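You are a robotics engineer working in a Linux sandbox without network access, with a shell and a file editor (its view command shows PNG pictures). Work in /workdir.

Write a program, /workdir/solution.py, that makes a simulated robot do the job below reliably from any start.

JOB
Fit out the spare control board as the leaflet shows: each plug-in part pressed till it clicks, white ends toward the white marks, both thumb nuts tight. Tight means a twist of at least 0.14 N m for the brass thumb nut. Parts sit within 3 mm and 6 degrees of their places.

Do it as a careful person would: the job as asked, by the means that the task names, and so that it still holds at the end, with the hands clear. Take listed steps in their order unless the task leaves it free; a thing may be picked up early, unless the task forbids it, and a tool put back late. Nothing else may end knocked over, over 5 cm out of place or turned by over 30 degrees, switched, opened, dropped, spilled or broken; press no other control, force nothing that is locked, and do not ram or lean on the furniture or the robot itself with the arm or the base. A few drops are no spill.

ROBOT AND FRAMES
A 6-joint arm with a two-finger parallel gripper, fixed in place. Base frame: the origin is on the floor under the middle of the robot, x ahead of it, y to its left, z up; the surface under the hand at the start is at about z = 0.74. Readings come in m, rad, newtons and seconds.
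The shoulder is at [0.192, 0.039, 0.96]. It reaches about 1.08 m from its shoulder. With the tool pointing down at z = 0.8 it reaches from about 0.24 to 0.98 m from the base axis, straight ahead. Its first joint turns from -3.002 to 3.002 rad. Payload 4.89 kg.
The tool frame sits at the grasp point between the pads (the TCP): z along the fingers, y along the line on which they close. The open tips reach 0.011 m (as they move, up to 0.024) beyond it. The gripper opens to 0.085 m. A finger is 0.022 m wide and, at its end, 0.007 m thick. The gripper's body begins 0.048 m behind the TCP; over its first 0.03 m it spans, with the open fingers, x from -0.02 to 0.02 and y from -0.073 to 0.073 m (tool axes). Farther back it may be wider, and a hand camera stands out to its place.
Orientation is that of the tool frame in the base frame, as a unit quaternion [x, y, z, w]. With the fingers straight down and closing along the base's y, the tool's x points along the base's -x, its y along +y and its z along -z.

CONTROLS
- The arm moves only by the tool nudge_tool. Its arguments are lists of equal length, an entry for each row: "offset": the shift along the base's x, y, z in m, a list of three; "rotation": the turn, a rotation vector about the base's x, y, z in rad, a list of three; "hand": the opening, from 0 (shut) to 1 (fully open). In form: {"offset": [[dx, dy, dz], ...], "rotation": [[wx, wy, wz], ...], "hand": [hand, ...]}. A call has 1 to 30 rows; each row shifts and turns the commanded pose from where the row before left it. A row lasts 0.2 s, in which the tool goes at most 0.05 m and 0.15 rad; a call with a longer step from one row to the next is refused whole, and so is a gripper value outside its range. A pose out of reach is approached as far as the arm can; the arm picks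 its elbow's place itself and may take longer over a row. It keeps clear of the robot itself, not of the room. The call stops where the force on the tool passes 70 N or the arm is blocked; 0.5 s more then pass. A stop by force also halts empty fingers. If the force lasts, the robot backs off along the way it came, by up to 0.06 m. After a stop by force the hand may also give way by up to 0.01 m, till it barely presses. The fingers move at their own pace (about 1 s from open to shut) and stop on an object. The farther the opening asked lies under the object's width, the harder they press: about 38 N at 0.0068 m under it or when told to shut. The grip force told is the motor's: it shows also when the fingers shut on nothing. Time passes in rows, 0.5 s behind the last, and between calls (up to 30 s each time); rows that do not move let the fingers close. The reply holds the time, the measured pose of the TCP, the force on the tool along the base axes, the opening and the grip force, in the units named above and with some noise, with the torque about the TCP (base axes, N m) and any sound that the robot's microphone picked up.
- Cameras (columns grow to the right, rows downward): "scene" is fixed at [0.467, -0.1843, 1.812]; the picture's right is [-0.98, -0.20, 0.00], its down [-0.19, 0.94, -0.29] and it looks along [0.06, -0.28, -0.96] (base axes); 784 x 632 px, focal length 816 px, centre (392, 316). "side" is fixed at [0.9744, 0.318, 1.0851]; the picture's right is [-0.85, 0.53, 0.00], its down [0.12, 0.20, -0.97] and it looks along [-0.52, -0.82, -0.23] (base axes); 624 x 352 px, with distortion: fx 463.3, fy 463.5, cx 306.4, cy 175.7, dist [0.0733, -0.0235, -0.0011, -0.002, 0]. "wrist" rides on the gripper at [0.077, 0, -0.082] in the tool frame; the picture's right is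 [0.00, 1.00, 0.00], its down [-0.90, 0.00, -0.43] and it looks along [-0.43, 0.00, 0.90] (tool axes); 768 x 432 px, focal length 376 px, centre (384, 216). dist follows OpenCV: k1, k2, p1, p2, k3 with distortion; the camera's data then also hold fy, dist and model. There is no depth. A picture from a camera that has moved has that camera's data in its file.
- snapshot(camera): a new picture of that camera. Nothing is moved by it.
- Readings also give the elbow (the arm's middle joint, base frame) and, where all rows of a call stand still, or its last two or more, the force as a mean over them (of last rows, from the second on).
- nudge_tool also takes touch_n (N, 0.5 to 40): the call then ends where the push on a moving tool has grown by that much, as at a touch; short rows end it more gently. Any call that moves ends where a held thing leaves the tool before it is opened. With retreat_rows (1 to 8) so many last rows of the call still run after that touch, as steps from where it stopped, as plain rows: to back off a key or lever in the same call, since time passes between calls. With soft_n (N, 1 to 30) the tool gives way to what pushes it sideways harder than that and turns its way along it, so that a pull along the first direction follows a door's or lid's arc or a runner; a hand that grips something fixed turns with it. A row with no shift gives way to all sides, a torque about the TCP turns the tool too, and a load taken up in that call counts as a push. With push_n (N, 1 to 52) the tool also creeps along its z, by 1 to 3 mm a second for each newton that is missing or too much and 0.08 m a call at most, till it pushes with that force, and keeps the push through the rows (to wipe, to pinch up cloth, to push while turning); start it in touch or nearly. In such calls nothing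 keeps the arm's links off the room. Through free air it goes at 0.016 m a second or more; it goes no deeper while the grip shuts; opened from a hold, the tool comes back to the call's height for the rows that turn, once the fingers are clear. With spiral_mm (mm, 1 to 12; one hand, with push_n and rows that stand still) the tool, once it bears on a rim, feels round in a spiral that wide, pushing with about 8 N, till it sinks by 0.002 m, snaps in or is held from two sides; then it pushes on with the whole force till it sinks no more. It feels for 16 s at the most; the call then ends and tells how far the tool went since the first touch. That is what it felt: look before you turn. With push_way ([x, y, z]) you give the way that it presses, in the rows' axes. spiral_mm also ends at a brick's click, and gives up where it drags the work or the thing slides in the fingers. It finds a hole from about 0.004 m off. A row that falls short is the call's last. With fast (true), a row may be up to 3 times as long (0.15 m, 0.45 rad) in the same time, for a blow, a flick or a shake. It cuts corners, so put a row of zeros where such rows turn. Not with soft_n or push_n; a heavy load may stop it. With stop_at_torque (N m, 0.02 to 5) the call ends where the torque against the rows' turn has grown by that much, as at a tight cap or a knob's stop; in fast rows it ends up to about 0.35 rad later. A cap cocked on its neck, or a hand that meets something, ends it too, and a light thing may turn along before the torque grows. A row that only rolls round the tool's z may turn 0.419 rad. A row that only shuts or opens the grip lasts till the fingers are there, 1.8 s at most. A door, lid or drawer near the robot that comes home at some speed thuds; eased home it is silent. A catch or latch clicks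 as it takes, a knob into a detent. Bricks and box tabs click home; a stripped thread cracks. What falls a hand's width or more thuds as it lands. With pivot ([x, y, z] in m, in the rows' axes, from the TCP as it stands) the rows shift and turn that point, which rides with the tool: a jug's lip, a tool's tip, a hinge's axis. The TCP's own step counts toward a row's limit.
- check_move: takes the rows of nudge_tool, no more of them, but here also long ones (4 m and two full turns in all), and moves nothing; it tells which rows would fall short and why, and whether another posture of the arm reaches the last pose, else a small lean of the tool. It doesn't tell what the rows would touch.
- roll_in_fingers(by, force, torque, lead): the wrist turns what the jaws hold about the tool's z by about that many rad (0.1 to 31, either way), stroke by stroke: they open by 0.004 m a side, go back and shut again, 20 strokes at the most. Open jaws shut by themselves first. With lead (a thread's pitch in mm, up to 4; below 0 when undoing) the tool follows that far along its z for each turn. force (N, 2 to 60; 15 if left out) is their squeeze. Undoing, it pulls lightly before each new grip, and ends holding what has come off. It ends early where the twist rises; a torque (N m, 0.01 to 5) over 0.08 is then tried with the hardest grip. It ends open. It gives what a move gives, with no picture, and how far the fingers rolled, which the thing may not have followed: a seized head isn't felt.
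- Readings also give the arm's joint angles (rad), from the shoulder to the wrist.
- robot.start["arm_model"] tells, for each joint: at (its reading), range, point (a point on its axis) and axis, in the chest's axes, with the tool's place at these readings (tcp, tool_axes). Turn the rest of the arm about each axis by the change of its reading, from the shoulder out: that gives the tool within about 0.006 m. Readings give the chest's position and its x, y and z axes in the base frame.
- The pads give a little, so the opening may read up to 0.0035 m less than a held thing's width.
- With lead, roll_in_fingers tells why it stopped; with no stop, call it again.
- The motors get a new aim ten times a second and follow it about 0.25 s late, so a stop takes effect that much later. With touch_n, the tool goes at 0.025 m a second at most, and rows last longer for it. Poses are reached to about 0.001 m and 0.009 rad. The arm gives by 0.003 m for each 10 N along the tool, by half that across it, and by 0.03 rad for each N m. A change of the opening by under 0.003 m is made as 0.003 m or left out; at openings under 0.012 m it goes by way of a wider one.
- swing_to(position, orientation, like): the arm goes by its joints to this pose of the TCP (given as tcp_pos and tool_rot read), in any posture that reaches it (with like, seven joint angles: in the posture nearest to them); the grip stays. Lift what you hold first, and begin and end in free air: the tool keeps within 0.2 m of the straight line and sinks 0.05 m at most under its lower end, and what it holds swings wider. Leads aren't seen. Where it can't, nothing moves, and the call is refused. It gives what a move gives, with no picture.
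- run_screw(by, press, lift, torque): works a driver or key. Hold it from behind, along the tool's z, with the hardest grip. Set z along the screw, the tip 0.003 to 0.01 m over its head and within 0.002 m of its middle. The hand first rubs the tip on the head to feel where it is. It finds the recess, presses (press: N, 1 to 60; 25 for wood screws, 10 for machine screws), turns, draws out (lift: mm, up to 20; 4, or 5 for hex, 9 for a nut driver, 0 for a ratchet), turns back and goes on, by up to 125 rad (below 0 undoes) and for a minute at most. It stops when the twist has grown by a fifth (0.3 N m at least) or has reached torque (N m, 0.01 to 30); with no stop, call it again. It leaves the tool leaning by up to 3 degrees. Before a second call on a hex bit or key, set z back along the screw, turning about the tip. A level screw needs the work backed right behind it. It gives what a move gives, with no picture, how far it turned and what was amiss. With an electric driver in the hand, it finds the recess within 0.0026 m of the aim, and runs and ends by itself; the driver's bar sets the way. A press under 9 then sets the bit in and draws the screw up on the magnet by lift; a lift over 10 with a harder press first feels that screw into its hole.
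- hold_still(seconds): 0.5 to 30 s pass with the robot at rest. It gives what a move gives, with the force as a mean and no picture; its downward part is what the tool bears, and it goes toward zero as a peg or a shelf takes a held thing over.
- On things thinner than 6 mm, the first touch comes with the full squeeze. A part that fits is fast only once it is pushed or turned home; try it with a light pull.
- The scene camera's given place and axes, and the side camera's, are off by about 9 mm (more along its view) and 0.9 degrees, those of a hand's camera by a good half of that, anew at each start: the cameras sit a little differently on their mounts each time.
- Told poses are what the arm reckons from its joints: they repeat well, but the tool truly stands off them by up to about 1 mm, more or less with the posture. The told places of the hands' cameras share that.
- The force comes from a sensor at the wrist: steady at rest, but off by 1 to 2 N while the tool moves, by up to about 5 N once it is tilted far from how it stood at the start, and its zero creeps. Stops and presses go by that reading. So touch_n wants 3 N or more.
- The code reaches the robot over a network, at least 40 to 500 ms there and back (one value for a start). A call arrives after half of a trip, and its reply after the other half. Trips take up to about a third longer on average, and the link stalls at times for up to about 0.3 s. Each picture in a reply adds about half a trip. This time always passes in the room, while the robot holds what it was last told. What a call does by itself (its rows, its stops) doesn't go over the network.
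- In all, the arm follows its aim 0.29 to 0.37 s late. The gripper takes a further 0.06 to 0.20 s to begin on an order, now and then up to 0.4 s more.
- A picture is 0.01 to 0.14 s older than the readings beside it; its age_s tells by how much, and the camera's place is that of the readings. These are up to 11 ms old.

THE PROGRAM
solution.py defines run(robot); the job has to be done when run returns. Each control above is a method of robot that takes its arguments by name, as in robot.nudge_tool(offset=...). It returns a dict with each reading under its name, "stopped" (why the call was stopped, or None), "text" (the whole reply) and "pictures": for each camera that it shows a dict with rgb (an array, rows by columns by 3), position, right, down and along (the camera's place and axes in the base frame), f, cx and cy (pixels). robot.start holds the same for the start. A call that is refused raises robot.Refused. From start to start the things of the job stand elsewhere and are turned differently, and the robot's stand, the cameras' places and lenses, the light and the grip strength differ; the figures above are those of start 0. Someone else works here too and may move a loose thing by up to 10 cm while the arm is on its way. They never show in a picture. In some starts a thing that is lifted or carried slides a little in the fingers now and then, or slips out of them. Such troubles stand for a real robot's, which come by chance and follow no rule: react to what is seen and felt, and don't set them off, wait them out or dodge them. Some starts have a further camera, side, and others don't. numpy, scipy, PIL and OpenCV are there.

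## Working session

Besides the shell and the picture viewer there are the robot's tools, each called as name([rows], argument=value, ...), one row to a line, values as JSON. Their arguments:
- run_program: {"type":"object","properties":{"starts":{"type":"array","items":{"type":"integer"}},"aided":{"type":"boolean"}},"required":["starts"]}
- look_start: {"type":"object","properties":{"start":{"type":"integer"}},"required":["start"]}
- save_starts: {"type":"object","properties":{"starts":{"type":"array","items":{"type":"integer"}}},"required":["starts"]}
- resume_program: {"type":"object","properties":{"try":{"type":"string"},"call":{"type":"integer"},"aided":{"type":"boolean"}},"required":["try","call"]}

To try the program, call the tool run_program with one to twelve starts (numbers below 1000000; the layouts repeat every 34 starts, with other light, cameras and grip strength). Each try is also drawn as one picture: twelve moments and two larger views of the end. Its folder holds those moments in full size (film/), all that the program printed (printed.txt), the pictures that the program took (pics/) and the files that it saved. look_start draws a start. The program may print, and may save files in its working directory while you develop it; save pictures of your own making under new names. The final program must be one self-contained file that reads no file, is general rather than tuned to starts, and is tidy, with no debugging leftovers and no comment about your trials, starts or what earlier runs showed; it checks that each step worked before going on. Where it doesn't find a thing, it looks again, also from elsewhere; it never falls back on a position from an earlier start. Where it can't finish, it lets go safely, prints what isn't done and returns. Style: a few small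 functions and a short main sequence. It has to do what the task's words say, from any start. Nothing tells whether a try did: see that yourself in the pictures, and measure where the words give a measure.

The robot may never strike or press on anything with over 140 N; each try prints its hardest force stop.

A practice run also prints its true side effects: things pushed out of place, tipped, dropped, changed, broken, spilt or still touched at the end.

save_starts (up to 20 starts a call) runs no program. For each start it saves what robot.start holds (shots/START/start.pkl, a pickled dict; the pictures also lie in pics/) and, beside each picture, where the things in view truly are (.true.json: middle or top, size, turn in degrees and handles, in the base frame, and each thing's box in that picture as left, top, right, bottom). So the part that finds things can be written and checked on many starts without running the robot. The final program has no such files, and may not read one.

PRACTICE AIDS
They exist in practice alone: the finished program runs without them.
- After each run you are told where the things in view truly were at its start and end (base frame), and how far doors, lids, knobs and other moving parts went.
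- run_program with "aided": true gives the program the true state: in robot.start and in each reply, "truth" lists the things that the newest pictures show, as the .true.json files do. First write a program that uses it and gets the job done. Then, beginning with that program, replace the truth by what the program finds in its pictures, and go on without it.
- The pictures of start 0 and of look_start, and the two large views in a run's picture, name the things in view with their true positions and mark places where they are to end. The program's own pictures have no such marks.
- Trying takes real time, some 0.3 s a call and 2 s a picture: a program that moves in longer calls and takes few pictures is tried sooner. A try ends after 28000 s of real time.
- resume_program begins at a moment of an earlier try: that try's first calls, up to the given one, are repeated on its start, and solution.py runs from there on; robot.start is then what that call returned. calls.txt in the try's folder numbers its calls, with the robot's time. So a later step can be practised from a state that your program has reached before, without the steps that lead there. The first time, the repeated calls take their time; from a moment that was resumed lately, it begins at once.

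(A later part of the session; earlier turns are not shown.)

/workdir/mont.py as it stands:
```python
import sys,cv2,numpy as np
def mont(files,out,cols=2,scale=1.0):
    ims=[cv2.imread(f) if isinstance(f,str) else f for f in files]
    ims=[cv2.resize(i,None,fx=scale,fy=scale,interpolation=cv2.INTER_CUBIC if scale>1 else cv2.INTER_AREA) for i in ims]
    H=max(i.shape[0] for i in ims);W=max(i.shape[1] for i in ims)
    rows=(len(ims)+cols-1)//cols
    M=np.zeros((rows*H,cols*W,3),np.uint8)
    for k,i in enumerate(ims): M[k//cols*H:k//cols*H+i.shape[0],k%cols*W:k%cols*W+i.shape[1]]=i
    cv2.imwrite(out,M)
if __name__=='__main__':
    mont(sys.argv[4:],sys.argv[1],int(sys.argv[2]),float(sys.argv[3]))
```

```bash
cd /workdir; cat src/e_look.py src/f_parts.py
```

```text
# ---------------------------------------------------------------- looking

def viewpoints(arm, ground, target, distance, pitches=range(-10, 61, 12)):
    """Hand poses from which the camera looks at the target, and the directions they see it from."""
    yaw, pitch = lattice(np.arange(0, 360, 15), pitches).T
    hands = hand_down(yaw, pitch)
    cameras = hands @ arm.lens @ arm.mount
    ways = -unit(cameras[:, :3, 2] - 0.1 * cameras[:, :3, 1])
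    hands[:, :3, 3] = target + ways * distance - cameras[:, :3, 3]
    sight = target + ways[:, None] * np.arange(12, distance, 4)[:, None]
    usable = arm.reaches(hands, ground) & (ground.room(hands, 85, 10) > 25) & (sight[..., 2] > ground.under(sight) - 4).all(1)
    return hands[usable], ways[usable]


def effort(arm, poses):
    """Roughly the seconds that it takes to get to each pose."""
    return abs(arm.posture(poses)[0] - arm.posture(arm.aim)[0]).max(-1) * 1.5


def look_at(arm, ground, target, distance, earlier=(), slant=0):
    """A view of the target from about that slant, away from the directions of the earlier views."""
    for farther in (1, 1.15, 1.35, 1.7, 2.2):
        hands, ways = viewpoints(arm, ground, target, distance * farther)
        if len(hands):
            cost = abs(np.degrees(np.arccos(ways[:, 2])) - slant) + 3 * effort(arm, hands)
            for view in earlier:
                apart = np.degrees(np.arccos(np.clip(ways @ unit(view.pose[:3, 3] - target), -1, 1)))
                cost += 2 * np.maximum(1.6 * slant - apart, 0)
            arm.travel(hands[cost.argmin()], ground)
            break
    return arm.look()


def spots_of(view, colours, size):
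    """Places on the table where the view shows a patch of the colours of about that size."""
    mask = np.float32(np.max([view.likeness(colour) for colour in colours], 0) > 0)
    rows, columns = np.nonzero(cv2.GaussianBlur(mask, (0, 0), size * view.focal / view.pose[2, 3]) > 0.5)
    return view.on_level(np.c_[columns, rows], 12) * [1, 1, 0]


def find_flat(shape, views, seeds, backdrop=(), first=15):
    """The best pose of a large thing among those that the seeds lead to by sliding on the table."""
    around = apply(seeds, shape.centre[None])[:, 0]
    evidence = [Evidence(shape, view, around, backdrop) for view in views]
    stages = [(first, 6, 100), (7, 10, 20), (3, 10, 5), (1.5, 10, 1)]
    poses, scores = climb(evidence, seeds, FLAT, stages)
    return Thing(shape, poses[0]), scores[0]


def scatter(places, count=1500):
    return pose(place=places[RANDOM.integers(len(places), size=count)]) @ spin(Z, RANDOM.uniform(0, 360, count))


def pad_faces(opening):
    """The light side faces of the two pads that the wrist camera sees, as printed patches."""
    middle = finger_tip(opening) - 20.9
    return Shape([block(-middle, side * (opening / 2 + 4.1), 32.8, 5.2, 11, 11, METAL) for side in (-1, 1)], 1.2)


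def sightings(thing, view):
    """Where the view shows the fitted thing's edges: model points and their pixels."""
    points = thing.shape.edges_seen(apply(inv(thing.pose), view.pose[:3, 3]))[0]
    pixels = view.project(apply(thing.pose, points))
    inside = ((pixels > 0) & (pixels < view.size)).all(1)
    return points[inside], pixels[inside]


def board_in(view):
    """The board's pose as this one view has it, or None."""
    seeds = shift(*RANDOM.normal(0, [12, 12, 8], (200, 3)).T) @ spin(Z, RANDOM.normal(0, 2, 200))
    evidence = [Evidence(BOARD, view, BOARD.corners)]
    board = Thing(BOARD, climb(evidence, seeds, [1, 1, 1, 0, 0, 0.5], [(6, 6, 20), (3, 8, 4), (1.5, 10, 1)])[0][0])
    return board if refine(board, [view], reaches=(5, 4, 3, 2, 2, 2)) > 0.4 else None


def solve_mount(views):
    """The correction of the camera's mount and the board's pose that agree best with all views."""
    seen = [(view, *sightings(board, view)) for view in views if (board := board_in(view))]
    if len(seen) < 4:
        return None

    def unpack(values):
        return twisted(np.eye(4), values.reshape(2, 6) * np.repeat([1, 0.005], 3), np.zeros(3))

    def misfit(values):
        mount, board = unpack(values)
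        errors = [Camera(view.told @ mount, view.focal, view.middle, view.size).project(apply(board, points)) - pixels
                  for view, points, pixels in seen]
        return np.r_[np.concatenate(errors)[::5].ravel(), 0.1 * values[:6], 5 * values[9:11]]

    return tuple(unpack(least_squares(misfit, np.zeros(12), loss="soft_l1", f_scale=0.5).x))


def finger_offset(view, hand, opening):
    """How far the pads show from where the hand's pose puts them, in the tool's axes."""
    expected = hand @ spin(Y, 90)
    pads = Thing(pad_faces(opening), expected)
    view.hide([])
    refine(pads, [view], ACROSS, (7, 5, 3), view.pose[:3, :3])
    refine(pads, [view], SHIFTS, (3, 2, 2))
    return (pads.pose - expected)[:3, 3] @ hand[:3, :3]


def tour_board(arm, ground):
    """Views of the board from all sides, each with the hand's pose and opening."""
    for yaw, pitch, distance, arm.opening in (
            (90, 25, 240, 85), (180, 25, 210, 85), (270, 25, 240, 85), (0, 25, 210, 85),
            (0, 55, 190, 40), (90, 0, 190, 40), (180, 55, 190, 20), (270, 45, 190, 20)):
        hands, _ = viewpoints(arm, ground, 30 * Z, distance, [pitch])
        if len(hands):
            arm.travel(hands[angle_between(hands, hand_down(yaw, pitch)).argmin()], ground)
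            yield arm.look(), arm.pose, arm.width
    arm.opening = 85


def calibrate(arm, ground):
    """Move the frame onto the board, and measure how the wrist camera and the fingers truly sit."""
    for swing in (-40, 80, -40):
        scene = View(arm.robot.snapshot(camera="scene")["pictures"]["scene"], arm.base)
        spots = spots_of(scene, (GREEN, TEAL), 30)
        board, score = find_flat(BOARD, [scene], scatter(spots)) if len(spots) else (None, 0)
        if score > 2:
            arm.rebase(board.pose)
            shots = list(tour_board(arm, ground))
            if solution := solve_mount([view for view, _, _ in shots]):
                arm.mount, origin = solution
                for view, _, _ in shots:
                    view.pose = view.told @ arm.mount
                arm.fingers = shift(*np.median([finger_offset(*shot) for shot in shots], 0))
                arm.lens, arm.aim = inv(arm.fingers) @ arm.lens, arm.aim @ arm.fingers
                arm.rebase(origin)
                return True
        aside = arm.base @ spin(Z, swing) @ inv(arm.base) @ shift(z=max(330 - arm.aim[2, 3], 0)) @ arm.aim
        arm.travel(aside, Ground([]))
    return False


def find_fixtures(views, board):
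    """The leaflet and the two holders; the hood, where it shows, points to its holder."""
    seeds = shift(*RANDOM.uniform([-150, 130], [150, 230], (500, 2)).T) @ spin(Z, RANDOM.uniform(-12, 12, 500))
    leaflet, _ = find_flat(LEAFLET, views, seeds @ spin(X, LEAFLET_LEAN), [board])
    anywhere = lattice(np.arange(-450, 500, 10), np.arange(-300, 200, 10), [0])
    anywhere = anywhere[(abs(anywhere[:, :2]) > [170, 130]).any(1)]
    holder, _ = find_flat(MODULE_HOLDER, views, scatter(anywhere, 3000), [board, leaflet])
    teal = np.concatenate([anywhere[::50]] + [spots_of(view, [TEAL], 8) for view in views])
    teal = teal[(abs(teal[:, :2]) > [150, 100]).any(1)]
    hood, _ = find_flat(HOOD, views, shift(z=21) @ scatter(teal, 500), [board], 8)
    seeds = shift(z=-21) @ hood.pose @ spin(Z, np.repeat([90, -90], 50)) @ shift(x=RANDOM.normal(-29, 4, 100))
    return [leaflet, holder, find_flat(HOOD_HOLDER, views, seeds, [board, hood], 4)[0]]


# ---------------------------------------------------------------- kinds of parts

def grounded(shape, poses, level=0.0):
    """The poses raised or lowered till the shape stands on that level."""
    return shift(z=level - apply(poses, shape.corners)[..., 2].min(-1)) @ poses


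def centred(shape, poses, places):
    return pose(poses[..., :3, :3], places - poses[..., :3, :3] @ shape.centre)


def face_grips(axis, width, low, high):
    """Tool poses whose pads cover enough of a face, and how poor a hold each of them gives."""
    low, high, tip = np.array(low), np.array(high), finger_tip(width)
    step = 1 if high[2] - low[2] < 4 else 3
    flip, angle, aside, depth = lattice([0, 180], np.arange(0, 360, 10), np.arange(-12, 13, step),
                                        np.arange(-step, 4.6 * step, step / 2)).T
    square = pose(np.c_[np.cross(axis, Z), axis, Z], (low + high) / 2)
    grips = square @ spin(Z, flip) @ spin(Y, angle) @ shift(aside, 0, depth - tip)
    across, up = lattice(*[np.linspace(0.05, 0.95, 10)] * 2).T
    points = low + (high - low) * np.c_[across, across, up]
    local = apply(inv(grips), points)
    inside = np.minimum(11 - abs(local[..., 0]), tip - local[..., 2])
    share = ramp(inside, -0.3, 0.7)
    area = norm((high - low)[:2]) * (high - low)[2]
    off_centre = norm(share @ points / (share.sum(1, keepdims=True) + 1e-9) - points.mean(0), axis=1)
    costs = 2 * ramp(share.mean(1) * area, min(area, 200), 0) ** 2 + off_centre / 8 + (aside / 25) ** 2
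    usable = (share.mean(1) * area > min(0.18 * area, 35)) & (inside.max(1) > 1.8)
    return grips[usable], np.full(usable.sum(), width), costs[usable]


class Kind:
    """A kind of part: the colours that betray it, its seats on the board, the ways it rests on a
    table, and its faces for the pads (closing axis, width and two corners). It looks alike after
    each of its turns about z. A kind that goes on the posts is held squarely from above."""

    def __init__(self, name, shape, colours, seats, rests, faces, turns=1, on_posts=False):
        self.name, self.shape, self.colours, self.faces, self.on_posts = name, shape, colours, faces, on_posts
        self.seats = [shift(*seat) for seat in seats]
        self.rests = grounded(shape, np.array(rests))
        self.alike = spin(Z, np.arange(turns) * 360 / turns)

    @cached_property
    def grips(self):
        """Tool poses in the part's frame, their widths and their costs."""
        return [np.concatenate(column) for column in zip(*(face_grips(*face) for face in self.faces))]

    def nearest_rest(self, place):
        ups = (self.rests[:, None] @ self.alike)[..., 2, :3].reshape(-1, 3) @ place[:3, :3].T
        up = ups[ups[:, 2].argmax()]
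        turn = spin(unit(np.cross(up, Z)), np.degrees(np.arccos(min(up[2], 1))))
        return centred(self.shape, turn @ place, apply(place, self.shape.centre))


DRIVERS = Kind("stepper driver", DRIVER, [PURPLE, BLACK], [(x, BACK_ROW, SEAT) for x in DRIVER_X],
               [*spin(Y, [0, 96, -96, 180]), *spin(X, [118, -93])],
               [(X, 16.6, (0, -11.3, 6), (0, 11.3, 12.7)), (Y, 22.7, (-8, 0, 6), (8, 0, 12.7))])
PROCESSORS = Kind("processor", PROCESSOR, [BLUE, BLACK], [(PROCESSOR_X, FRONT_ROW, SEAT)],
                  spin(Y, [0, 65, -65, 88, -88, 180]),
                  [(X, 20.8, (0, -12, 6), (0, 12, 12.8)), (Y, 48.6, (-10, 0, 6), (10, 0, 12.8))])
RELAYS = Kind("relay", RELAY, [ORANGE], [(x, FRONT_ROW, SEAT) for x in RELAY_X],
              [*spin(Y, [0, 90, 180]), spin(X, 90)],
              [(X, 17, (0, -10, 6), (0, 10, 28)), (Y, 20, (-8.5, 0, 6), (8.5, 0, 28))], 2)
FUSES = [Kind(f"{COLOURS[colour]} fuse", fuse_shape(colour), [colour], [(x, FRONT_ROW, SEAT)], spin(Y, [87]),
              [(Y, 19.2, (-2.5, 0, 14.6), (2.5, 0, 18.5)), (X, 5, (0, -9, 6), (0, 9, 18.5))], 2)
         for colour, x in FUSE_X.items()]
HOODS = Kind("hood", HOOD, [TEAL], [(0, BACK_ROW, 43)], spin(Y, [0]), [(Y, 44, (-11, 0, 1), (11, 0, 13))], 2, True)
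NUTS = Kind("thumb nut", NUT, [BRASS], [(x, BACK_ROW, 56) for x in POST_X], spin(Y, [0, 90, 180]),
            [(Y, 21.7, (-3, 0, 4.5), (3, 0, 13.5))], 16, True)
KINDS = [DRIVERS, PROCESSORS, RELAYS, *FUSES, HOODS, NUTS]


class Part(Thing):
    def __init__(self, kind, place):
        super().__init__(kind.shape, place)
        self.kind, self.merit, self.held, self.seated = kind, 0.0, None, False


def fit_part(kind, views, spot, backdrop, ground, expected=None):
    """The part near the spot in the pose that best suits the views, the ground and what was expected."""
    shape, rough = kind.shape, max(3, kind.shape.radius / 15)
    evidence = [Evidence(shape, view, spot + 12 * DIRECTIONS, backdrop) for view in views]

    def search(turns, freedom, count):
        seeds = centred(shape, turns, spot + RANDOM.normal(0, rough, (len(turns), 3)))
        seeds = seeds if freedom is FREE else grounded(shape, seeds, ground.under(spot, int(shape.radius / 7)))
        stages = [(rough, 4, 40 * count), (rough / 1.5, 7, 15 * count), (1.2, 9, 4 * count), (0.6, 10, count)]
        return [Part(kind, found) for found in climb(evidence, seeds, freedom, stages)[0]]

    tumbled = search(pose(Rotation.random(2000, RANDOM).as_matrix()), FREE, 8)
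    resting = [Part(kind, kind.nearest_rest(tumbled[0].pose))]
    resting += [search(spin(Z, np.arange(0, 360, 3)) @ rest, FLAT, 1)[0] for rest in kind.rests]
    resting += [] if expected is None else [Part(kind, expected)]
    fits = tumbled + resting
    merit = np.array([refine(fit, views, LEVEL if fit in resting else FREE) for fit in fits])
    poses = np.array([fit.pose for fit in fits])
    for each in evidence:
        each.blur(0)
    on_level = np.ptp(ground.under(apply(poses, shape.edge_samples[0]), 2), axis=1) < 1
    gaps = ground.gap(poses, shape.edge_samples[0], 0)
    merit += rate(evidence, poses) + [fit in resting for fit in fits] * (0.1 + 0.4 * on_level)
    merit -= 0.3 * ramp(abs(gaps), 1.5, 3.5) + 0.5 * ramp(abs(gaps), 7, 12)
    if expected is not None:
        merit += 0.4 * ramp(angle_between(poses, expected), 25, 10)
    best = merit.argmax()
    if on_level[best] and abs(gaps[best]) < 2:
        fits[best].pose = shift(z=-gaps[best]) @ poses[best]
    fits[best].merit = merit[best]
    return fits[best]
```

```bash
cd /workdir; cat src/g_bench.py src/h_plan.py
```

```text
# ---------------------------------------------------------------- what lies where

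def raster(columns, rows):
    return [np.array([x, y, 0]) for i, y in enumerate(rows) for x in columns[::(-1) ** i]]


def cells_around(middle, half_x, half_y):
    return np.stack(np.meshgrid(np.arange(-half_x, half_x, 2), np.arange(-half_y, half_y, 2)), -1) + middle[:2]


TABLE_CELLS = cells_around(np.array([50, -15]), 540, 390)
SURVEY = raster((-370, -185, 0, 185, 370), (-250, -70, 110))
WIDE_SURVEY = raster((-420, -240, -60, 120, 300, 480), (-330, -150, 30, 240))
SURE, LIKELY = 2.45, 1.4
UNSEEN = [Thing(Shape([block(0, 148, 900, 297, -2, 0, NONE)], 10), shift(y=140) @ spin(X, LEAFLET_LEAN)),
          Thing(Shape([block(0, 0, 1400, 1000, 0, 30, NONE)], 10), np.eye(4))]


class Bench:
    """The things on the bench, as far as they are known."""

    def __init__(self, arm):
        self.arm, self.board, self.parts = arm, Thing(BOARD, np.eye(4)), []
        self.fixtures = [self.board, *UNSEEN]

    def things(self, without=None):
        return [thing for thing in self.fixtures + self.parts if thing is not without]

    def ground(self, without=None):
        return Ground(self.things(without))

    def lacks(self, kind):
        return sum(part.kind is kind for part in self.parts) < len(kind.seats)

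    def survey(self, targets, slant=0):
        ground = self.ground()
        return [look_at(self.arm, ground, target + Z * ground.under(target).clip(10, 35), 280, slant=slant)
                for target in targets]

    def stains(self, views, colours, cells):
        """The cells as points, and for each colour how much of each cell shows it unexplained."""
        height = self.ground().under(cells)
        points = np.dstack([cells, height + 7])
        found, seen = np.zeros((len(colours),) + height.shape), np.full(height.shape, 0.01)
        for view in views:
            depth, known = view.render(self.things())
            printed = np.isfinite(view.render([thing for thing in self.fixtures if thing.shape is LEAFLET])[0])
            pixels, distance = np.float32(view.project(points)), view.depth(points)
            nearest = np.minimum(np.minimum(depth, view.cover_depth), 1e4)
            shows = (cv2.remap(nearest, pixels, None, cv2.INTER_NEAREST) > distance - 30) & (distance > 60)
            weight = shows * (height < 70) * (100 / norm(points - view.pose[:3, 3], axis=-1)) ** 4 * 100
            seen += weight
            for layer, colour in zip(found, colours):
                akin = np.isin(known, WARM) if colour in WARM else known == colour
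                explained = cv2.dilate(np.uint8(akin | printed), np.ones((9, 9)))
                fresh = (view.likeness(colour) > 0.1) & (explained == 0)
                layer += weight * cv2.remap(cv2.blur(np.float32(fresh), (3, 3)), pixels, None, cv2.INTER_LINEAR)
        return points, dict(zip(colours, found / seen))

    def note_cloths(self, views):
        """Keep the hand well above any large green thing that no model accounts for."""
        points, stains = self.stains(views, [GREEN], TABLE_CELLS)
        cloth = cv2.GaussianBlur(stains[GREEN], (0, 0), 10) > 0.3
        for outline in cv2.findContours(np.uint8(cloth), cv2.RETR_EXTERNAL, cv2.CHAIN_APPROX_SIMPLE)[0]:
            left, top, width, depth = cv2.boundingRect(outline)
            middle = points[top + depth // 2, left + width // 2]
            if min(width, depth) > 25:
                self.fixtures.append(Thing(Shape([block(*middle[:2], 2 * width, 2 * depth, 0, 80, NONE)], 10), np.eye(4)))

    def inspect(self, kind, spot, expected=None):
        """Look closely at the spot from three sides; gives the part of that kind that fits best, if any."""
        ground, size = self.ground(), max(kind.shape.radius, 28)
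        distance = max(150, 2 * size)
        views = [look_at(self.arm, ground, spot, distance)]
        points, stains = self.stains(views, kind.colours, cells_around(spot, 1.5 * size, 1.5 * size))
        nearby = [peak for peak in peaks(kind, points, stains) if norm((peak - spot)[:2]) < size]
        if not nearby and expected is None:
            return None
        spot = nearby[0] if nearby else spot
        for _ in range(2):
            views.append(look_at(self.arm, ground, spot, distance, views, 35))
        return fit_part(kind, views, spot, self.things(), ground, expected)

    def admit(self, part, least):
        """Note a part that fits well enough, is lacking and has its place to itself."""
        if part and part.merit > least and self.lacks(part.kind):
            if all(norm(other.centre - part.centre) > 9 for other in self.parts):
                self.parts.append(part)

    def search(self, kinds, views, least=LIKELY):
        """Inspect the places where the views hint at lacking parts; doubtful finds count last."""
        finds = []
        for kind in filter(self.lacks, kinds):
            points, stains = self.stains(views, kind.colours, TABLE_CELLS)
            for spot in peaks(kind, points, stains)[:len(kind.seats) + 4]:
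                near = [part for part in self.parts + finds if norm((part.centre - spot)[:2]) < 16]
                if self.lacks(kind) and not any(part.kind is kind for part in near):
                    finds += filter(None, [self.inspect(kind, spot)])
                    self.admit(finds[-1] if finds else None, SURE)
        for part in sorted(finds, key=lambda part: -part.merit):
            self.admit(part, least)

    def find_lacking(self, kinds, *rounds, least=LIKELY):
        for targets, slant in (*rounds, (SURVEY, 25)):
            if any(map(self.lacks, kinds)):
                self.search(kinds, self.survey(targets, slant), least)
        if any(map(self.lacks, kinds)):
            self.search(kinds, self.survey(WIDE_SURVEY))

    def find_again(self, part, least=LIKELY):
        """Forget where the part was and look for it, first there, then round about, then everywhere."""
        self.parts.remove(part)
        spot, level = part.centre, self.ground().under(part.centre, 8)
        lying = spot[2] < level + part.shape.radius
        spot[2] = spot[2] if lying else level + 8
        self.admit(self.inspect(part.kind, spot, part.pose if lying else None), least)
        around = [spot * [1, 1, 0] + offset for offset in raster((-50, 50), (-50, 50))]
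        self.find_lacking([part.kind], (around, 0), (SURVEY, 0), least=least)

    def take_stock(self):
        views = self.survey(SURVEY)
        self.fixtures = [self.board, *find_fixtures(views, self.board)]
        self.note_cloths(views)
        plainest_first = [HOODS, PROCESSORS, RELAYS, NUTS, *FUSES, DRIVERS]
        self.search(plainest_first, views)
        self.find_lacking(plainest_first)


def peaks(kind, points, stains):
    """Where the kind's colours gather, the likeliest places first."""
    places = []
    for colour in kind.colours:
        sigma = 0.2 * kind.shape.radius
        area = cv2.GaussianBlur(stains[colour], (0, 0), sigma) * 8 * np.pi * sigma ** 2
        top = (area == cv2.dilate(area, np.ones((9, 9)))) & (area > {PURPLE: 1.5, BLACK: 40}.get(colour, 8))
        places += list(points[top][np.argsort(-area[top])])
    return places


# ---------------------------------------------------------------- choosing grips

Move = namedtuple("Move", "hand width opening goal release to_seat")
Stroke = namedtuple("Stroke", "start end opening on_top")
CLEARANCES = ((4, 0, 4), (5, 1, 1.2), (8, 2, 0.4), (12, 3, 0))
REGRASP = 1.5


def way_out(hands):
    """The steepest way up along which the fingers slide off what they hold."""
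    across = hands[..., :3, 1]
    return unit(Z - across * across[..., 2:])


def hold_costs(arm, kind, places, ground, clearances=CLEARANCES, allowed=True, ample=0.5):
    """For each place of a part and each grip: what holding it there costs, infinity where the hand
    does not fit or reach, and how far the jaws can open there."""
    grips, widths, poorness = kind.grips
    costs, openings = np.full((2, len(places), len(grips)), np.inf)
    down, across = places[:, 2, :3] @ grips[:, :3, 2].T, places[:, 2, :3] @ grips[:, :3, 1].T
    place, grip = np.nonzero((down < -0.3) & (abs(across) < 0.8) & allowed)
    hands = places[place] @ grips[grip]
    live = apply(hands, np.array([[-11, 0, 21], [11, 0, 21], [97, 0, -62]]))[..., 2].min(1) > -3
    slack = live - 0.5
    for height in (0, 50):
        slack[live] = np.minimum(slack[live], arm.slack(shift(z=height) @ hands[live], ground))
        live = slack > 0
    strain = poorness[grip] + (lean(hands) / 75) ** 2 + 0.5 * ramp(slack, 0.15, 0)
    for width in set(widths):
        left = np.flatnonzero(live & (widths[grip] == width))
        for extra, margin, penalty in clearances:
            room = np.minimum(*(ground.room(hands[left], width + more, margin) for more in (0, extra)))
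            slanted = np.flatnonzero(abs(hands[left, 2, 1]) > 0.15)
            lifted = pose(place=20 * way_out(hands[left[slanted]])) @ hands[left[slanted]]
            room[slanted] = np.minimum(room[slanted], ground.room(lifted, width + extra, margin))
            left, room = left[room > 0.3], room[room > 0.3]
            cost = penalty + strain[left] + ample * ramp(room, 2, 0.3)
            better = cost < costs[place[left], grip[left]]
            cells = place[left[better]], grip[left[better]]
            costs[cells], openings[cells] = cost[better], width + extra
    return costs, openings


def seat_costs(arm, kind, seats, ground):
    """As hold_costs, for pressing a part home, which wants a firm and upright hold."""
    grips, _, poorness = kind.grips
    square = (lean(grips) < 1) & (norm(grips[:, :2, 3], axis=1) < 0.5)
    costs, openings = hold_costs(arm, kind, seats, ground, CLEARANCES, square if kind.on_posts else lean(grips) < 45, 1.5)
    return costs + poorness + (lean(grips) / 30) ** 2, openings


def openness(arm, places, ground):
    """How free of other things the places are, how handy for the arm and how far from the table's edges."""
    reach = norm(places[:, :2] - arm.base[:2, 3], axis=1)
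    clear = sum(ground.under(places, margin) == 0 for margin in (25, 40, 60, 80, 110))
    awkward = np.interp(reach, [380, 520, 740, 900, 1200], [6, 0, 0, 5, 9])
    return clear - awkward - 8 * ramp(abs(places[:, 0]), 350, 450) - 8 * ramp(places[:, 1], -280, -360)


def stations(arm, part, ground, attitudes):
    """The part on an open patch of table, in each of the attitudes and facing each way."""
    spots = lattice(np.arange(-350, 400, 10), np.arange(-280, -100, 10), [0])
    detour = norm(spots, axis=1) + norm(spots - part.centre, axis=1)
    spot = spots[(openness(arm, spots, ground) - detour / 300).argmax()]
    turns = (spin(Z, np.arange(0, 360, 30))[:, None] @ attitudes).reshape(-1, 4, 4)
    return grounded(part.shape, centred(part.shape, turns, spot))


def plan_move(arm, part, seat, ground, shy):
    """The first move on the cheapest way to the seat, through regrasps on the table where needed;
    with no seat, a move onto the table. Shyness varies the choice when a move has gone wrong."""
    kind = part.kind
    grips, widths, _ = kind.grips
    starts, goals = part.pose @ kind.alike, (kind.seats[0] if seat is None else seat) @ kind.alike
    now, openings = hold_costs(arm, kind, starts, ground)
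    now = now + shy * RANDOM.uniform(size=now.shape)
    final, releases = seat_costs(arm, kind, goals, ground)
    direct = final.min(0)
    if seat is None or (now + direct).min() > REGRASP:
        halts = stations(arm, part, ground, kind.rests)
        there, widest = hold_costs(arm, kind, halts, ground, CLEARANCES[-1:])
        onward = np.minimum(direct, 50)
        for _ in range(3):
            through = there + REGRASP + (there + onward).min(1, initial=60)[:, None]
            onward = np.minimum(onward, through.min(0))
        final, releases = np.r_[final + (np.inf if seat is None else 0), through], np.r_[releases, widest]
        goals = np.r_[goals, halts]
    total = now + final.min(0)
    start, grip = np.unravel_index(total.argmin(), total.shape)
    goal = final[:, grip].argmin()
    if np.isinf(total[start, grip]):
        return None
    return Move(starts[start] @ grips[grip], widths[grip], openings[start, grip], goals[goal] @ grips[grip],
                releases[goal, grip], goal < len(starts))


def pushing_stroke(arm, part, ground, way, length):
    """The best stroke of a finger that pushes the part that far along the way, or None."""
    own, best = Ground([part]), (-np.inf, None)
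    behind = ((part.centre - apply(part.pose, part.shape.corners)) @ way).max()
    turn, pitch, aside, back = lattice(np.arange(0, 360, 30), np.arange(-45, 46, 15), (-6, 0, 6), (2, 5, 10)).T
    for opening, half_thickness, finger in ((0, 7.5, 0), (60, 3.75, 33.75)):
        hands = hand_down(heading(way) + turn, pitch)
        lead = abs(way @ hands[:, :3, :2]) @ [11, half_thickness] + back
        hands[:, :3, 3] = (part.centre - np.outer(behind + lead, way) + np.outer(aside, np.cross(Z, way))
                           - hands[:, :3, :3] @ [0, finger, finger_tip(opening)])
        strokes = pose(place=np.multiply.outer(np.outer(np.linspace(0, 1, 6), length + back), way)) @ hands
        strokes[..., 2, 3] += 1.5 - ground.room(strokes, opening, 2).min(0)
        touching = pose(place=np.outer(back + 6, way)) @ strokes[0]
        bite = -own.gap(touching, hand_points(opening)[0], 0)
        usable = (bite > 2.5) & (own.room(strokes[0], opening, 1) > 0) & arm.reaches(strokes, ground).all(0)
        merit = np.minimum(bite, 8) - abs(aside) / 3 - abs(pitch) / 20 - back / 5 + RANDOM.uniform(size=len(bite))
        merit[~usable] = -np.inf
        if merit.max() > best[0]:
            best = merit.max(), Stroke(*strokes[[0, -1], merit.argmax()], opening, False)
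    return best[1]


def dragging_stroke(arm, part, ground, way, length):
    """The best stroke of the shut fingers that drags the part along by its top, or None."""
    turn, pitch, x, y = lattice(np.arange(0, 360, 15), (0, 20), *[np.arange(-6, 7, 3)] * 2).T
    lowest = shift(np.where(pitch > 0, -11, 0), 0, finger_tip(0))
    hands = pose(place=part.centre) @ shift(x, y) @ hand_down(heading(way) + turn, pitch) @ inv(lowest)
    hands[:, 2, 3] -= Ground([part]).gap(hands, hand_points(0)[0], 0)
    strokes = pose(place=np.outer(np.linspace(0, length, 6), way)[:, None]) @ hands
    room = ground.room(strokes, 0, 2).min(0)
    merit = np.minimum(room, 4) - np.hypot(x, y) / 3 - pitch / 20 + RANDOM.uniform(size=len(room))
    usable = np.flatnonzero((room > 1.5) & arm.reaches(strokes, ground).all(0))
    return Stroke(*strokes[[0, -1], usable[merit[usable].argmax()]], 0, True) if len(usable) else None


def plan_shove(arm, part, ground):
    """A finger stroke that brings the part toward where it is easier to grip, or None."""
    bearing, lengths = lattice(np.arange(0, 360, 15), (10, 22, 40)).T
    ways = spin(Z, bearing)[:, :3, 0]
    trails = pose(place=np.multiply.outer(np.linspace(0, 1, 10), ways * lengths[:, None])) @ part.pose
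    gaps = ground.gap(trails, part.shape.edge_samples[0], 0)
    free = np.flatnonzero(gaps.min(0) > min(gaps[0, 0], 0) - 1.5)
    ends = trails[-1, free]
    merit = (openness(arm, apply(ends, part.shape.centre[None])[:, 0], ground) + lengths[free] / 40
             - hold_costs(arm, part.kind, ends, ground)[0].min(1, initial=8) + RANDOM.uniform(size=len(free)))
    strokes = (stroke(arm, part, ground, ways[i], lengths[i]) for i in free[np.argsort(-merit)]
               for stroke in (pushing_stroke, dragging_stroke))
    return next(filter(None, strokes), None)
```

```bash
cd /workdir; cat src/i_work.py; cat dev/harness.py dev/lib.py dev/stub.py
```

```text
# ---------------------------------------------------------------- handling a part

class Setback(Exception):
    """A step did not go as planned."""


def require(condition, trouble):
    if not condition:
        raise Setback(trouble)


def on_stud(part):
    return part.kind is NUTS and any(norm((part.pose - seat)[:3, 3] / [3, 3, 8]) < 1 for seat in NUTS.seats)


def turn_nut(arm, way):
    """Screw the nut in the jaws down till it is tight (way 1) or up till it is off (way -1)."""
    for torque in (0.23, 0.23, 0.23, 0.21, 0.19, 0.17) if way > 0 else [0.6] * 9:
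        arm.reply = arm.robot.roll_in_fingers(by=25 * way, force=30, torque=torque, lead=0.8 * way)
        arm.aim, arm.opening = arm.pose, arm.width
        if way > 0 and "torque asked" in (arm.reply["stopped"] or ""):
            return
        if arm.width < 24:
            require(way < 0 and arm.width > 19, "it is not on the stud")
            return arm.grip(0)
    raise Setback("it does not turn as it should")


def pick_up(bench, part, move):
    """Grip the part and lift it; gives its place in the hand as it was planned."""
    arm, ground, way = bench.arm, bench.ground(part), way_out(move.hand)
    held = inv(move.hand) @ part.pose
    arm.opening = move.opening
    require(arm.travel(shift(*way * 35) @ move.hand, bench.ground()), "the way to it is barred")
    require(track(part, arm.look(), ACROSS, bench.things(part)) < 3.5, "it does not lie where it did")
    hand = part.pose @ inv(held)
    room = ground.room(move.hand, move.opening, 0)
    if room < 3 and ground.room(move.hand, move.opening, 2) > room - 0.5:
        require(arm.close_in(hand, way, (15, 7, 3)), "the fingers met something")
        if arm.feel(way, 6 + room):
            arm.move(shift(z=room) @ arm.aim)
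        hand[2, 3] = arm.pose[2, 3]
    else:
        require(arm.close_in(hand, way, (15, 6, 2, 0)), "the fingers met something")
    miss = (inv(arm.pose) @ hand)[:3, 3] * [1, 0, 1]
    arm.grip(0)
    require(abs(arm.width - move.width) < 2.5, "the jaws did not close on it squarely")
    if on_stud(part):
        turn_nut(arm, -1)
    part.held = shift(*miss) @ held
    arm.load = apply(part.held, part.shape.corners)
    require(arm.move(shift(*way * 35) @ arm.aim, 7), "it did not come up")
    return held


def carry(bench, part, goal):
    """Bring the part over its goal; gives the view from there and how far it has slid in the fingers."""
    arm = bench.arm
    arrived = arm.travel(shift(z=20) @ goal @ inv(part.held), bench.ground(part))
    require(arrived and arm.width > 2, "it was lost on the way")
    view = arm.look()
    part.pose = arm.pose @ part.held
    slid = track(part, view, UP_DOWN)
    part.held = inv(arm.pose) @ part.pose
    return view, slid


def release(arm, part, opening):
    part.pose, part.held, arm.load = arm.pose @ part.held, None, None
    arm.move(arm.pose)
    arm.grip(opening)
    arm.move(shift(z=40) @ arm.aim, 8)


def lower(arm, part, hand, opening):
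    """Set the held part down by touch."""
    if arm.close_in(hand, Z, (12, 5)):
        arm.feel(Z, 12)
    release(arm, part, opening)


def true_seat(bench, view, seat):
    """The seat as this close view has it."""
    board = Thing(BOARD, np.eye(4))
    view.hide(view.cover + bench.parts)
    support = refine(board, [view], LEVEL, (5, 3, 2, 2))
    off = (board.pose @ seat - seat)[:3, 3]
    return shift(*off[:2] * 0.6) @ seat if support > 0.35 and norm(off) < 3 else seat


def find_slot(arm, hand):
    """Dab a fuse round its socket till it gives; dragged over the rim, it would turn in the fingers."""
    for aside in sorted(lattice(np.arange(-3, 4) * 0.9, [-1.2, 0, 1.2]), key=lambda xy: norm(xy * [1, 1.6])):
        arm.move(arm.aim @ inv(arm.pose) @ shift(*aside, 8) @ hand, 3)
        require(arm.feel(Z, 9), "it is not in the fingers")
        arm.press(8)
        if arm.press(13) > 0.5:
            return
        arm.move(shift(z=3.5) @ arm.aim)
    raise Setback("it does not find its socket")


def press_home(arm, kind, hand):
    clicks, options = arm.clicks, {}
    arm.close_in(hand, Z, (14, 10, 8))
    if kind in FUSES:
        find_slot(arm, hand)
    else:
        options["spiral_mm"] = 3
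    for force in (17, 22, 30) if kind in FUSES else (22, 22, 30):
        if arm.clicks == clicks and arm.width > 2 and norm((arm.pose - hand)[:2, 3]) < 4.5:
            arm.press(force, **options)
    require(arm.clicks > clicks, "it did not click")


def lay_on_posts(arm, kind, hand):
    expected = hand[2, 3] + (0 if kind is HOODS else THREAD)
    if arm.close_in(hand, Z, (16, 13, 11.5)):
        arm.feel(Z, 15)
    if arm.pose[2, 3] > expected + 2:
        arm.press(8, spiral_mm=2.5)
    require(arm.pose[2, 3] < expected + 3, "it caught on a stud")
    require(arm.width > 2, "it fell from the fingers")


def confirm(bench, part, seat):
    """See that the part sits in the seat: at a glance where a click has told so, else from three sides."""
    part.pose = seat
    if part.kind.on_posts or track(part, bench.arm.look(), ACROSS) > 2:
        bench.parts.remove(part)
        fit = bench.inspect(part.kind, apply(seat, part.shape.centre), seat)
        bench.parts.append(part)
        require(norm(fit.centre - apply(seat, part.shape.centre)) < 2, "it does not sit in its place")
    part.pose, part.seated = seat, True


def carry_out(bench, part, move):
    arm = bench.arm
    goal = move.goal @ pick_up(bench, part, move)
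    view, slid = carry(bench, part, goal)
    if not move.to_seat:
        return lower(arm, part, goal @ inv(part.held), move.release)
    require(slid < 2.5, "it has slid in the fingers")
    hand = true_seat(bench, view, goal) @ inv(part.held)
    if part.kind.on_posts:
        lay_on_posts(arm, part.kind, hand)
    else:
        press_home(arm, part.kind, hand)
    if part.kind is NUTS:
        turn_nut(arm, 1)
    release(arm, part, max(move.release, arm.width))
    confirm(bench, part, goal)


def shove(bench, part):
    """Push or drag the part with a finger to where the jaws have more room."""
    arm = bench.arm
    stroke = plan_shove(arm, part, bench.ground(part))
    require(stroke, "the fingers find no room at it")
    arm.opening, sweep = stroke.opening, (stroke.end - stroke.start)[:3, 3]
    require(arm.travel(shift(z=30) @ stroke.start, bench.ground()), "the way to it is barred")
    require(arm.close_in(stroke.start, Z, (15, 6, 3) if stroke.on_top else (15, 6, 2, 0)), "the fingers met something")
    if stroke.on_top:
        require(arm.feel(Z, 6), "it does not lie where it did")
        arm.move(shift(z=-2) @ arm.aim)
    arm.move(shift(*sweep) @ arm.aim, 4, touch_n=10 if stroke.on_top else 6)
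    part.pose = shift(*(arm.pose - stroke.start)[:2, 3] * 0.8) @ part.pose
    arm.move(shift(*4 * Z if stroke.on_top else unit(sweep) * -2) @ arm.aim)
    arm.move(shift(z=35) @ arm.aim, 8)


def lay_down(bench, part):
    """Bring the held part to an open patch of table, so that it rests there if the hold allows it."""
    arm, ground = bench.arm, bench.ground(part)
    places = stations(arm, part, ground, np.r_[(part.kind.rests[:, None] @ part.kind.alike).reshape(-1, 4, 4),
                                               [arm.pose @ part.held]])
    hands = places @ inv(part.held)
    usable = arm.reaches(hands, ground) & (ground.room(hands, arm.width, 3) > -8)
    resting = [angle_between(place, part.kind.nearest_rest(place)) < 5 for place in places]
    hand = hands[(1000 * usable + 100 * np.array(resting) - lean(hands)).argmax()]
    if usable.any() and arm.travel(shift(z=25) @ hand, ground):
        lower(arm, part, hand, arm.width + 10)


def recover(bench, part):
    """After a setback: lay down what the hand still holds, and get the hand clear."""
    arm = bench.arm
    if part.held is None:
        arm.grip(max(arm.opening, arm.width + 4))
        arm.move(shift(*way_out(arm.aim) * 35) @ arm.aim, 7)
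    elif arm.opening == 0 and arm.width > 2:
        arm.move(shift(z=25) @ arm.pose, 5)
        if arm.width > 2:
            lay_down(bench, part)
    if part.held is not None:
        release(arm, part, arm.width + 4)


# ---------------------------------------------------------------- the job

def on_board(part):
    return not part.seated and (abs(part.centre[:2]) < [133, 86]).all()


def bring(bench, kind, seat, wanted=lambda part: not part.seated):
    """Bring a wanted part of the kind to the seat, or with no seat onto the table; says whether it got there."""
    arm, setbacks = bench.arm, 0
    for _ in range(24):
        parts = sorted((part for part in bench.parts if part.kind is kind and wanted(part)),
                       key=lambda part: norm(part.centre - arm.pose[:3, 3]))
        if not parts:
            return seat is None
        moves = ((part, plan_move(arm, part, seat, bench.ground(part), 0.5 * setbacks)) for part in parts)
        part, move = next((pair for pair in moves if pair[1]), (parts[setbacks % len(parts)], None))
        try:
            if move is None or (setbacks % 4 == 3 and not kind.on_posts):
                shove(bench, part)
            else:
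                carry_out(bench, part, move)
            setbacks = 0
        except Setback as trouble:
            print(f"{kind.name}: {trouble}")
            setbacks += 1
            recover(bench, part)
        if part.seated:
            return True
        bench.find_again(part, SURE if setbacks % 3 == 2 else LIKELY)
    return False


def fit_out(bench):
    """Work through the leaflet's steps; gives the names of the parts that are not in place."""
    for kind in KINDS:
        bring(bench, kind, None, on_board)
    undone = []
    for kind in KINDS:
        bench.find_lacking([kind], (SURVEY, 12))
        for seat in kind.seats[sum(part.seated and part.kind is kind for part in bench.parts):]:
            if (kind.on_posts and undone) or not bring(bench, kind, seat):
                undone.append(kind.name)
    return undone


def run(robot):
    arm = Arm(robot)
    bench = Bench(arm)
    if not calibrate(arm, bench.ground()):
        print("Nothing is done: the control board was not found.")
        return
    bench.take_stock()
    undone = fit_out(bench)
    arm.move(shift(z=100) @ arm.aim)
    print("Not done: " + ", ".join(undone) if undone else "The board is fitted out.")
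import glob,time,pickle,resource,traceback,os
for _f in sorted(glob.glob('/workdir/src/?_*.py')): exec(compile(open(_f).read(),_f,'exec'))
np.set_printoptions(precision=1,suppress=True,linewidth=200)
LOG=open('log.txt','w'); S=dict(arm=None,n=0,t0=time.time(),bench=None,truth={})
def log(*a):
    print('[%d]'%S['n'],*a,file=LOG,flush=True)
_print=print
def overlay(view,things,sc=1,crop=None,col=(0,255,0),txt=''):
    im=cv2.resize(view.rgb[...,::-1],None,fx=sc,fy=sc,interpolation=cv2.INTER_CUBIC)
    for t in things:
        p=t.shape.edges_seen(apply(inv(t.pose),view.pose[:3,3]))[0]
        for q in view.project(apply(t.pose,p)):
            if abs(q).max()<5000: cv2.circle(im,tuple(map(int,np.round((q+.5)*sc-.5))),0,col,1)
    if crop is not None: im=cv2.getRectSubPix(im,(int(crop[1]*sc),)*2,tuple(map(float,np.clip(view.project(crop[0]),0,view.size)*sc)))
    if txt: cv2.putText(im,txt,(3,13),0,.45,(0,255,255),1)
    return im
os.makedirs('ov',exist_ok=True)
def save(tag,im): cv2.imwrite('ov/%04d_%s.jpg'%(S['n'],tag),im,[cv2.IMWRITE_JPEG_QUALITY,92])
def tilt_of(P): return np.degrees(np.arccos(np.clip(P[2,2],-1,1)))
def sg(H): return '%+d'%(lean(H)*np.sign(H[2,0]+1e-6))
class Proxy:
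    def __init__(s,r): s.r=r; s.start=r.start; s.Refused=r.Refused
    def __getattr__(s,name):
        def call(**k):
            rep=getattr(s.r,name)(**k); S['n']+=1
            if name!='snapshot':
                extra=[l.split(';')[0].replace('the force on the tool changed by as much as was asked','touch') for l in rep['text'].split('\n') if l and not l.startswith(('t:','tcp_pos','tool_rot','wrist_force','torque:','gripper_w','finger_f','joint','elbow','chest','truth','mean force','stops so far','force on the tool changed'))]
                if extra: log('   ',name,'|'.join(extra)[:230],'F',np.array(rep['wrist_force']),'w %.1f'%(rep['gripper_width']*1000))
            if 'truth' in rep and name=='snapshot':
                tr=rep['truth']; S['truth']=tr['things'] if isinstance(tr,dict) else tr
            return rep
        return call
def true_near(c):
    T=[t for t in S['truth'] if max(t.get('size',[1]))<.23]
    if not T: return ''
    d=[apply(S['arm'].base,np.multiply(t['centre'],1000))-c for t in T]; i=np.argmin(norm(d,axis=1))
    return 'TRUE %s d%s tilt %s'%(T[i]['name'][:6],d[i],T[i]['tilt'])
def wrap(name,after=None,before=None,owner=None):
    f=getattr(owner,name) if owner else globals()[name]
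    def g(*a,**k):
        pre=before(*a,**k) if before else None
        r=f(*a,**k)
        if after: after(r,pre,*a,**k)
        return r
    setattr(owner,name,g) if owner else globals().__setitem__(name,g)
wrap('__init__',lambda r,p,self,arm:S.update(arm=arm,bench=self),owner=Bench)
wrap('calibrate',lambda r,p,arm,g:log('cal',r,'base',arm.base[:3,3],'fingers',arm.fingers[:3,3],'mount',arm.mount[:3,3],'cpu %d'%time.process_time()))
wrap('find_fixtures',lambda r,p,V,b:(log('fixtures',[(t.pose[:2,3].round().tolist(),round(heading(t.pose[:3,0]))) for t in r],'cpu %d'%time.process_time())))
wrap('note_cloths',lambda r,p,self,V:log('cloths',[(t.shape.corners.min(0),t.shape.corners.max(0)) for t in self.fixtures[4:]]),owner=Bench)
wrap('take_stock',lambda r,p,self:log('stock',len(self.parts),'cpu %d real %d rss %d'%(time.process_time(),time.time()-S['t0'],resource.getrusage(0).ru_maxrss/1e3)),owner=Bench)
os.makedirs('fits',exist_ok=True)
def a_fit(part,p,kind,views,spot,backdrop,ground,expected=None):
    log('  fit',kind.name,'at',part.centre,'tilt %d merit %.2f'%(tilt_of(part.pose),part.merit),'off %.0f'%norm(part.centre-spot),true_near(part.centre))
    save('fit',np.hstack([overlay(v,[part],1.5,(part.centre,130 if kind is not HOODS else 330)) for v in views]))
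    dump_state('fits',dict(kind=KINDS.index(kind),spot=spot,expected=expected,pose=part.pose,merit=part.merit,truth=S['truth'],
        views=[dict(jpg=cv2.imencode('.jpg',v.rgb,[cv2.IMWRITE_JPEG_QUALITY,97,cv2.IMWRITE_JPEG_SAMPLING_FACTOR,0x111111])[1],pose=v.pose,focal=v.focal,middle=v.middle,hand=v.cover[0].pose,width=v.width) for v in views]))
wrap('fit_part',a_fit)
wrap('look',lambda v,p,arm:setattr(v,'width',arm.width),owner=Arm)
wrap('inspect',lambda r,p,self,kind,spot,*a:r or log('  inspect NO',kind.name,spot),owner=Bench)
wrap('survey',lambda r,p,self,t,slant=0:log('  survey',len(t),slant),owner=Bench)
def a_plan(mv,p,arm,part,seat,g,shy):
    if mv is None: return log('PLAN',part.kind.name,part.centre,'NONE')
    goal=mv.goal@inv(mv.hand)@part.pose
    log('PLAN',part.kind.name,part.centre.round(),'tilt %d'%tilt_of(part.pose),f'pick {sg(mv.hand)} w{mv.width:.0f}+{mv.opening-mv.width:.0f} -> {sg(mv.goal)} +{mv.release-mv.width:.0f}','SEAT' if mv.to_seat else 'rest%d'%tilt_of(goal),goal[:2,3].round(),'tip',apply(inv(part.pose)@mv.hand,Z*finger_tip(mv.width)))
wrap('plan_move',a_plan)
def a_track(r,pre,thing,view,*a):
    log('  track %.1f'%r,'shift',thing.centre-pre,true_near(thing.centre)); save('track',overlay(view,[thing],2,(thing.centre,130 if thing.shape is not HOOD else 330)))
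wrap('track',a_track,lambda thing,*a:thing.centre)
wrap('true_seat',lambda r,p,b,view,seat:log('  seat shift',(r-seat)[:3,3]))
wrap('close_in',lambda r,p,arm,goal,way,d:log('  close_in',r,'miss',(arm.pose-shift(*way*d[-1])@goal)[:3,3],'%.1f deg'%angle_between(arm.pose,goal)),owner=Arm)
wrap('press',lambda r,p,arm,f,**k:k or log('  press',f,'sank %.1f'%r),owner=Arm)
wrap('grip',lambda r,p,arm,o:o==0 and log('  grip w %.1f'%arm.width,'F',np.array(arm.reply['wrist_force'])),owner=Arm)
for _n in ('press_home','lay_on_posts'):
    wrap(_n,lambda r,p,arm,*a,_n=_n:log('  ',_n,'at',(arm.pose-a[-1])[:3,3]))
wrap('plan_shove',lambda r,p,arm,part,g:log('SHOVE',part.kind.name,part.centre,r and (sg(r[0]),(r[1]-r[0])[:2,3],r[2],r[3])))
def print(*a,**k):
    if 'file' in k: return _print(*a,**k)
    log('PRINT',*a)
    if str(a[0]).startswith(('Not','The','[')): _print(*a)
_run=run
def run(robot):
    try: _run(Proxy(robot))
    except Exception: log(traceback.format_exc()); _print('CRASH',traceback.format_exc()[-300:])
    log('END cpu %d real %d rss %d'%(time.process_time(),time.time()-S['t0'],resource.getrusage(0).ru_maxrss/1e3))

NAMED=dict(BOARD=BOARD,LEAFLET=LEAFLET,MODULE_HOLDER=MODULE_HOLDER,HOOD_HOLDER=HOOD_HOLDER)
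def dump_state(folder='state',extra=None):
    b=S['bench']; os.makedirs(folder,exist_ok=True)
    fx=[(next((k for k,v in NAMED.items() if v is t.shape),None) or (t.shape.corners.min(0),t.shape.corners.max(0)),t.pose) for t in b.fixtures]
    pickle.dump(({k:v for k,v in b.arm.__dict__.items() if k not in('robot',)}|{'reply':{k:v for k,v in b.arm.reply.items() if k not in('pictures','truth')}},fx,[(KINDS.index(p.kind),p.pose,p.seated) for p in b.parts],extra),open(folder+'/%04d.pkl'%S['n'],'wb'))
def load_state(f,robot=None):
    d,fx,ps=pickle.load(open(f,'rb'))[:3]; arm=Arm.__new__(Arm); arm.clicks=0; arm.__dict__.update(d); arm.robot=robot
    if robot is not None and 'tcp_pos' in robot.start: arm.reply=robot.start
    b=Bench(arm)
    b.fixtures=[b.board]+[Thing(NAMED[n] if isinstance(n,str) else Shape([block(*(n[0]+n[1])[:2]/2,*(n[1]-n[0])[:2],n[0][2],n[1][2],NONE)],10),P) for n,P in fx[1:]]
    for k,P,s in ps: p=Part(KINDS[k],P); p.seated=s; b.parts.append(p)
    return b
wrap('plan_move',before=lambda *a:dump_state())
def resume(f,what=None):
    def go(robot):
        S['n']=int(os.path.basename(f)[:4])
        try:
            b=load_state(f,Proxy(robot)); print(what(b) if what else fit_out(b))
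        except Exception: log(traceback.format_exc()); _print('CRASH',traceback.format_exc()[-300:])
    return go
import glob,sys,pickle,json,time
sys.path.insert(0,'/workdir')
from mont import mont
for _f in sorted(glob.glob('/workdir/src/?_*.py')): exec(compile(open(_f).read(),_f,'exec'))
np.set_printoptions(precision=2,suppress=True,linewidth=170)
def overlay(view,things,sc=1,crop=None,col=(0,255,0),txt=''):
    im=cv2.resize(view.rgb[...,::-1],None,fx=sc,fy=sc,interpolation=cv2.INTER_CUBIC)
    for t in things:
        p=t.shape.edges_seen(apply(inv(t.pose),view.pose[:3,3]))[0]
        for q in view.project(apply(t.pose,p)):
            if abs(q).max()<5000: cv2.circle(im,tuple(map(int,np.round((q+.5)*sc-.5))),0,col,1)
    if crop is not None: im=cv2.getRectSubPix(im,(int(crop[1]*sc),)*2,tuple(map(float,np.clip(view.project(crop[0]),0,view.size)*sc)))
    if txt: cv2.putText(im,txt,(3,13),0,.45,(0,255,255),1)
    return im
def start(s): return pickle.load(open(f'/workdir/shots/{s}/start.pkl','rb'))
def load(s):
    d=pickle.load(open(sorted(glob.glob(f'/workdir/runs/*_start{s}/data.pkl'))[-1],'rb'))
    return d
def mkview(p,base,mount=np.eye(4)):
    v=View(dict(p,rgb=cv2.imdecode(p['png'],1)),base,mount,[Thing(Shape(finger_prisms(p['width']),2),base@p['hand'])]); v.tag=p['tag']; v.width=p['width']; v.truth=p['truth']; return v
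STARTS=[36,37,40,42,44,48,50,53,58,61,64,65]
KN={'step':DRIVERS,'proc':PROCESSORS,'oran':RELAYS,'red ':FUSES[0],'blue':FUSES[1],'yell':FUSES[2],'bras':NUTS}
def cases():
    for s,n,c,tilt,yaw,P,base,mount,fx in pickle.load(open('/workdir/dev/parts.pkl','rb')):
        yield s,n,c,tilt,yaw,(lambda:[mkview(p,base,mount) for p in P]),[Thing(BOARD,np.eye(4)),Thing(MODULE_HOLDER,fx[1]),Thing(HOOD,fx[2]),Thing(HOOD_HOLDER,fx[3])]
def tilt_of(P): return np.degrees(np.arccos(np.clip(P[2,2],-1,1)))
NAMED=dict(BOARD=BOARD,LEAFLET=LEAFLET,MODULE_HOLDER=MODULE_HOLDER,HOOD_HOLDER=HOOD_HOLDER)
def load_state(run,n,folder='state'):
    f='/workdir/runs/%s/%s/%04d.pkl'%(run,folder,n)
    d,fx,ps,*ex=pickle.load(open(f,'rb')); arm=Arm.__new__(Arm); arm.__dict__.update(d)
    b=Bench(arm); b.extra=ex and ex[0]
    b.fixtures=[b.board]+[Thing(NAMED[n] if isinstance(n,str) else Shape([block(*(n[0]+n[1])[:2]/2,*(n[1]-n[0])[:2],n[0][2],n[1][2],NONE)],10),P) for n,P in fx[1:]]
    for k,P,s in ps: p=Part(KINDS[k],P); p.seated=s; b.parts.append(p)
    return b
def near(b,x,y): return min(b.parts,key=lambda p:norm(p.centre[:2]-[x,y]))
def sg(H): return '%+d'%(lean(H)*np.sign(H[2,0]+1e-6))
def say(part,mv):
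    if mv is None: return print('NONE')
    goal=mv.goal@inv(mv.hand)@part.pose
    print('PLAN',part.kind.name,part.centre.round(),'tilt %d'%tilt_of(part.pose),f'pick {sg(mv.hand)} w{mv.width:.0f}+{mv.opening-mv.width:.0f} -> {sg(mv.goal)} +{mv.release-mv.width:.0f}','SEAT' if mv.to_seat else 'rest%d'%tilt_of(goal),goal[:2,3].round(),'tip',apply(inv(part.pose)@mv.hand,Z*finger_tip(mv.width)))
import sys; sys.path.insert(0,'/workdir/dev')
from harness import run
```

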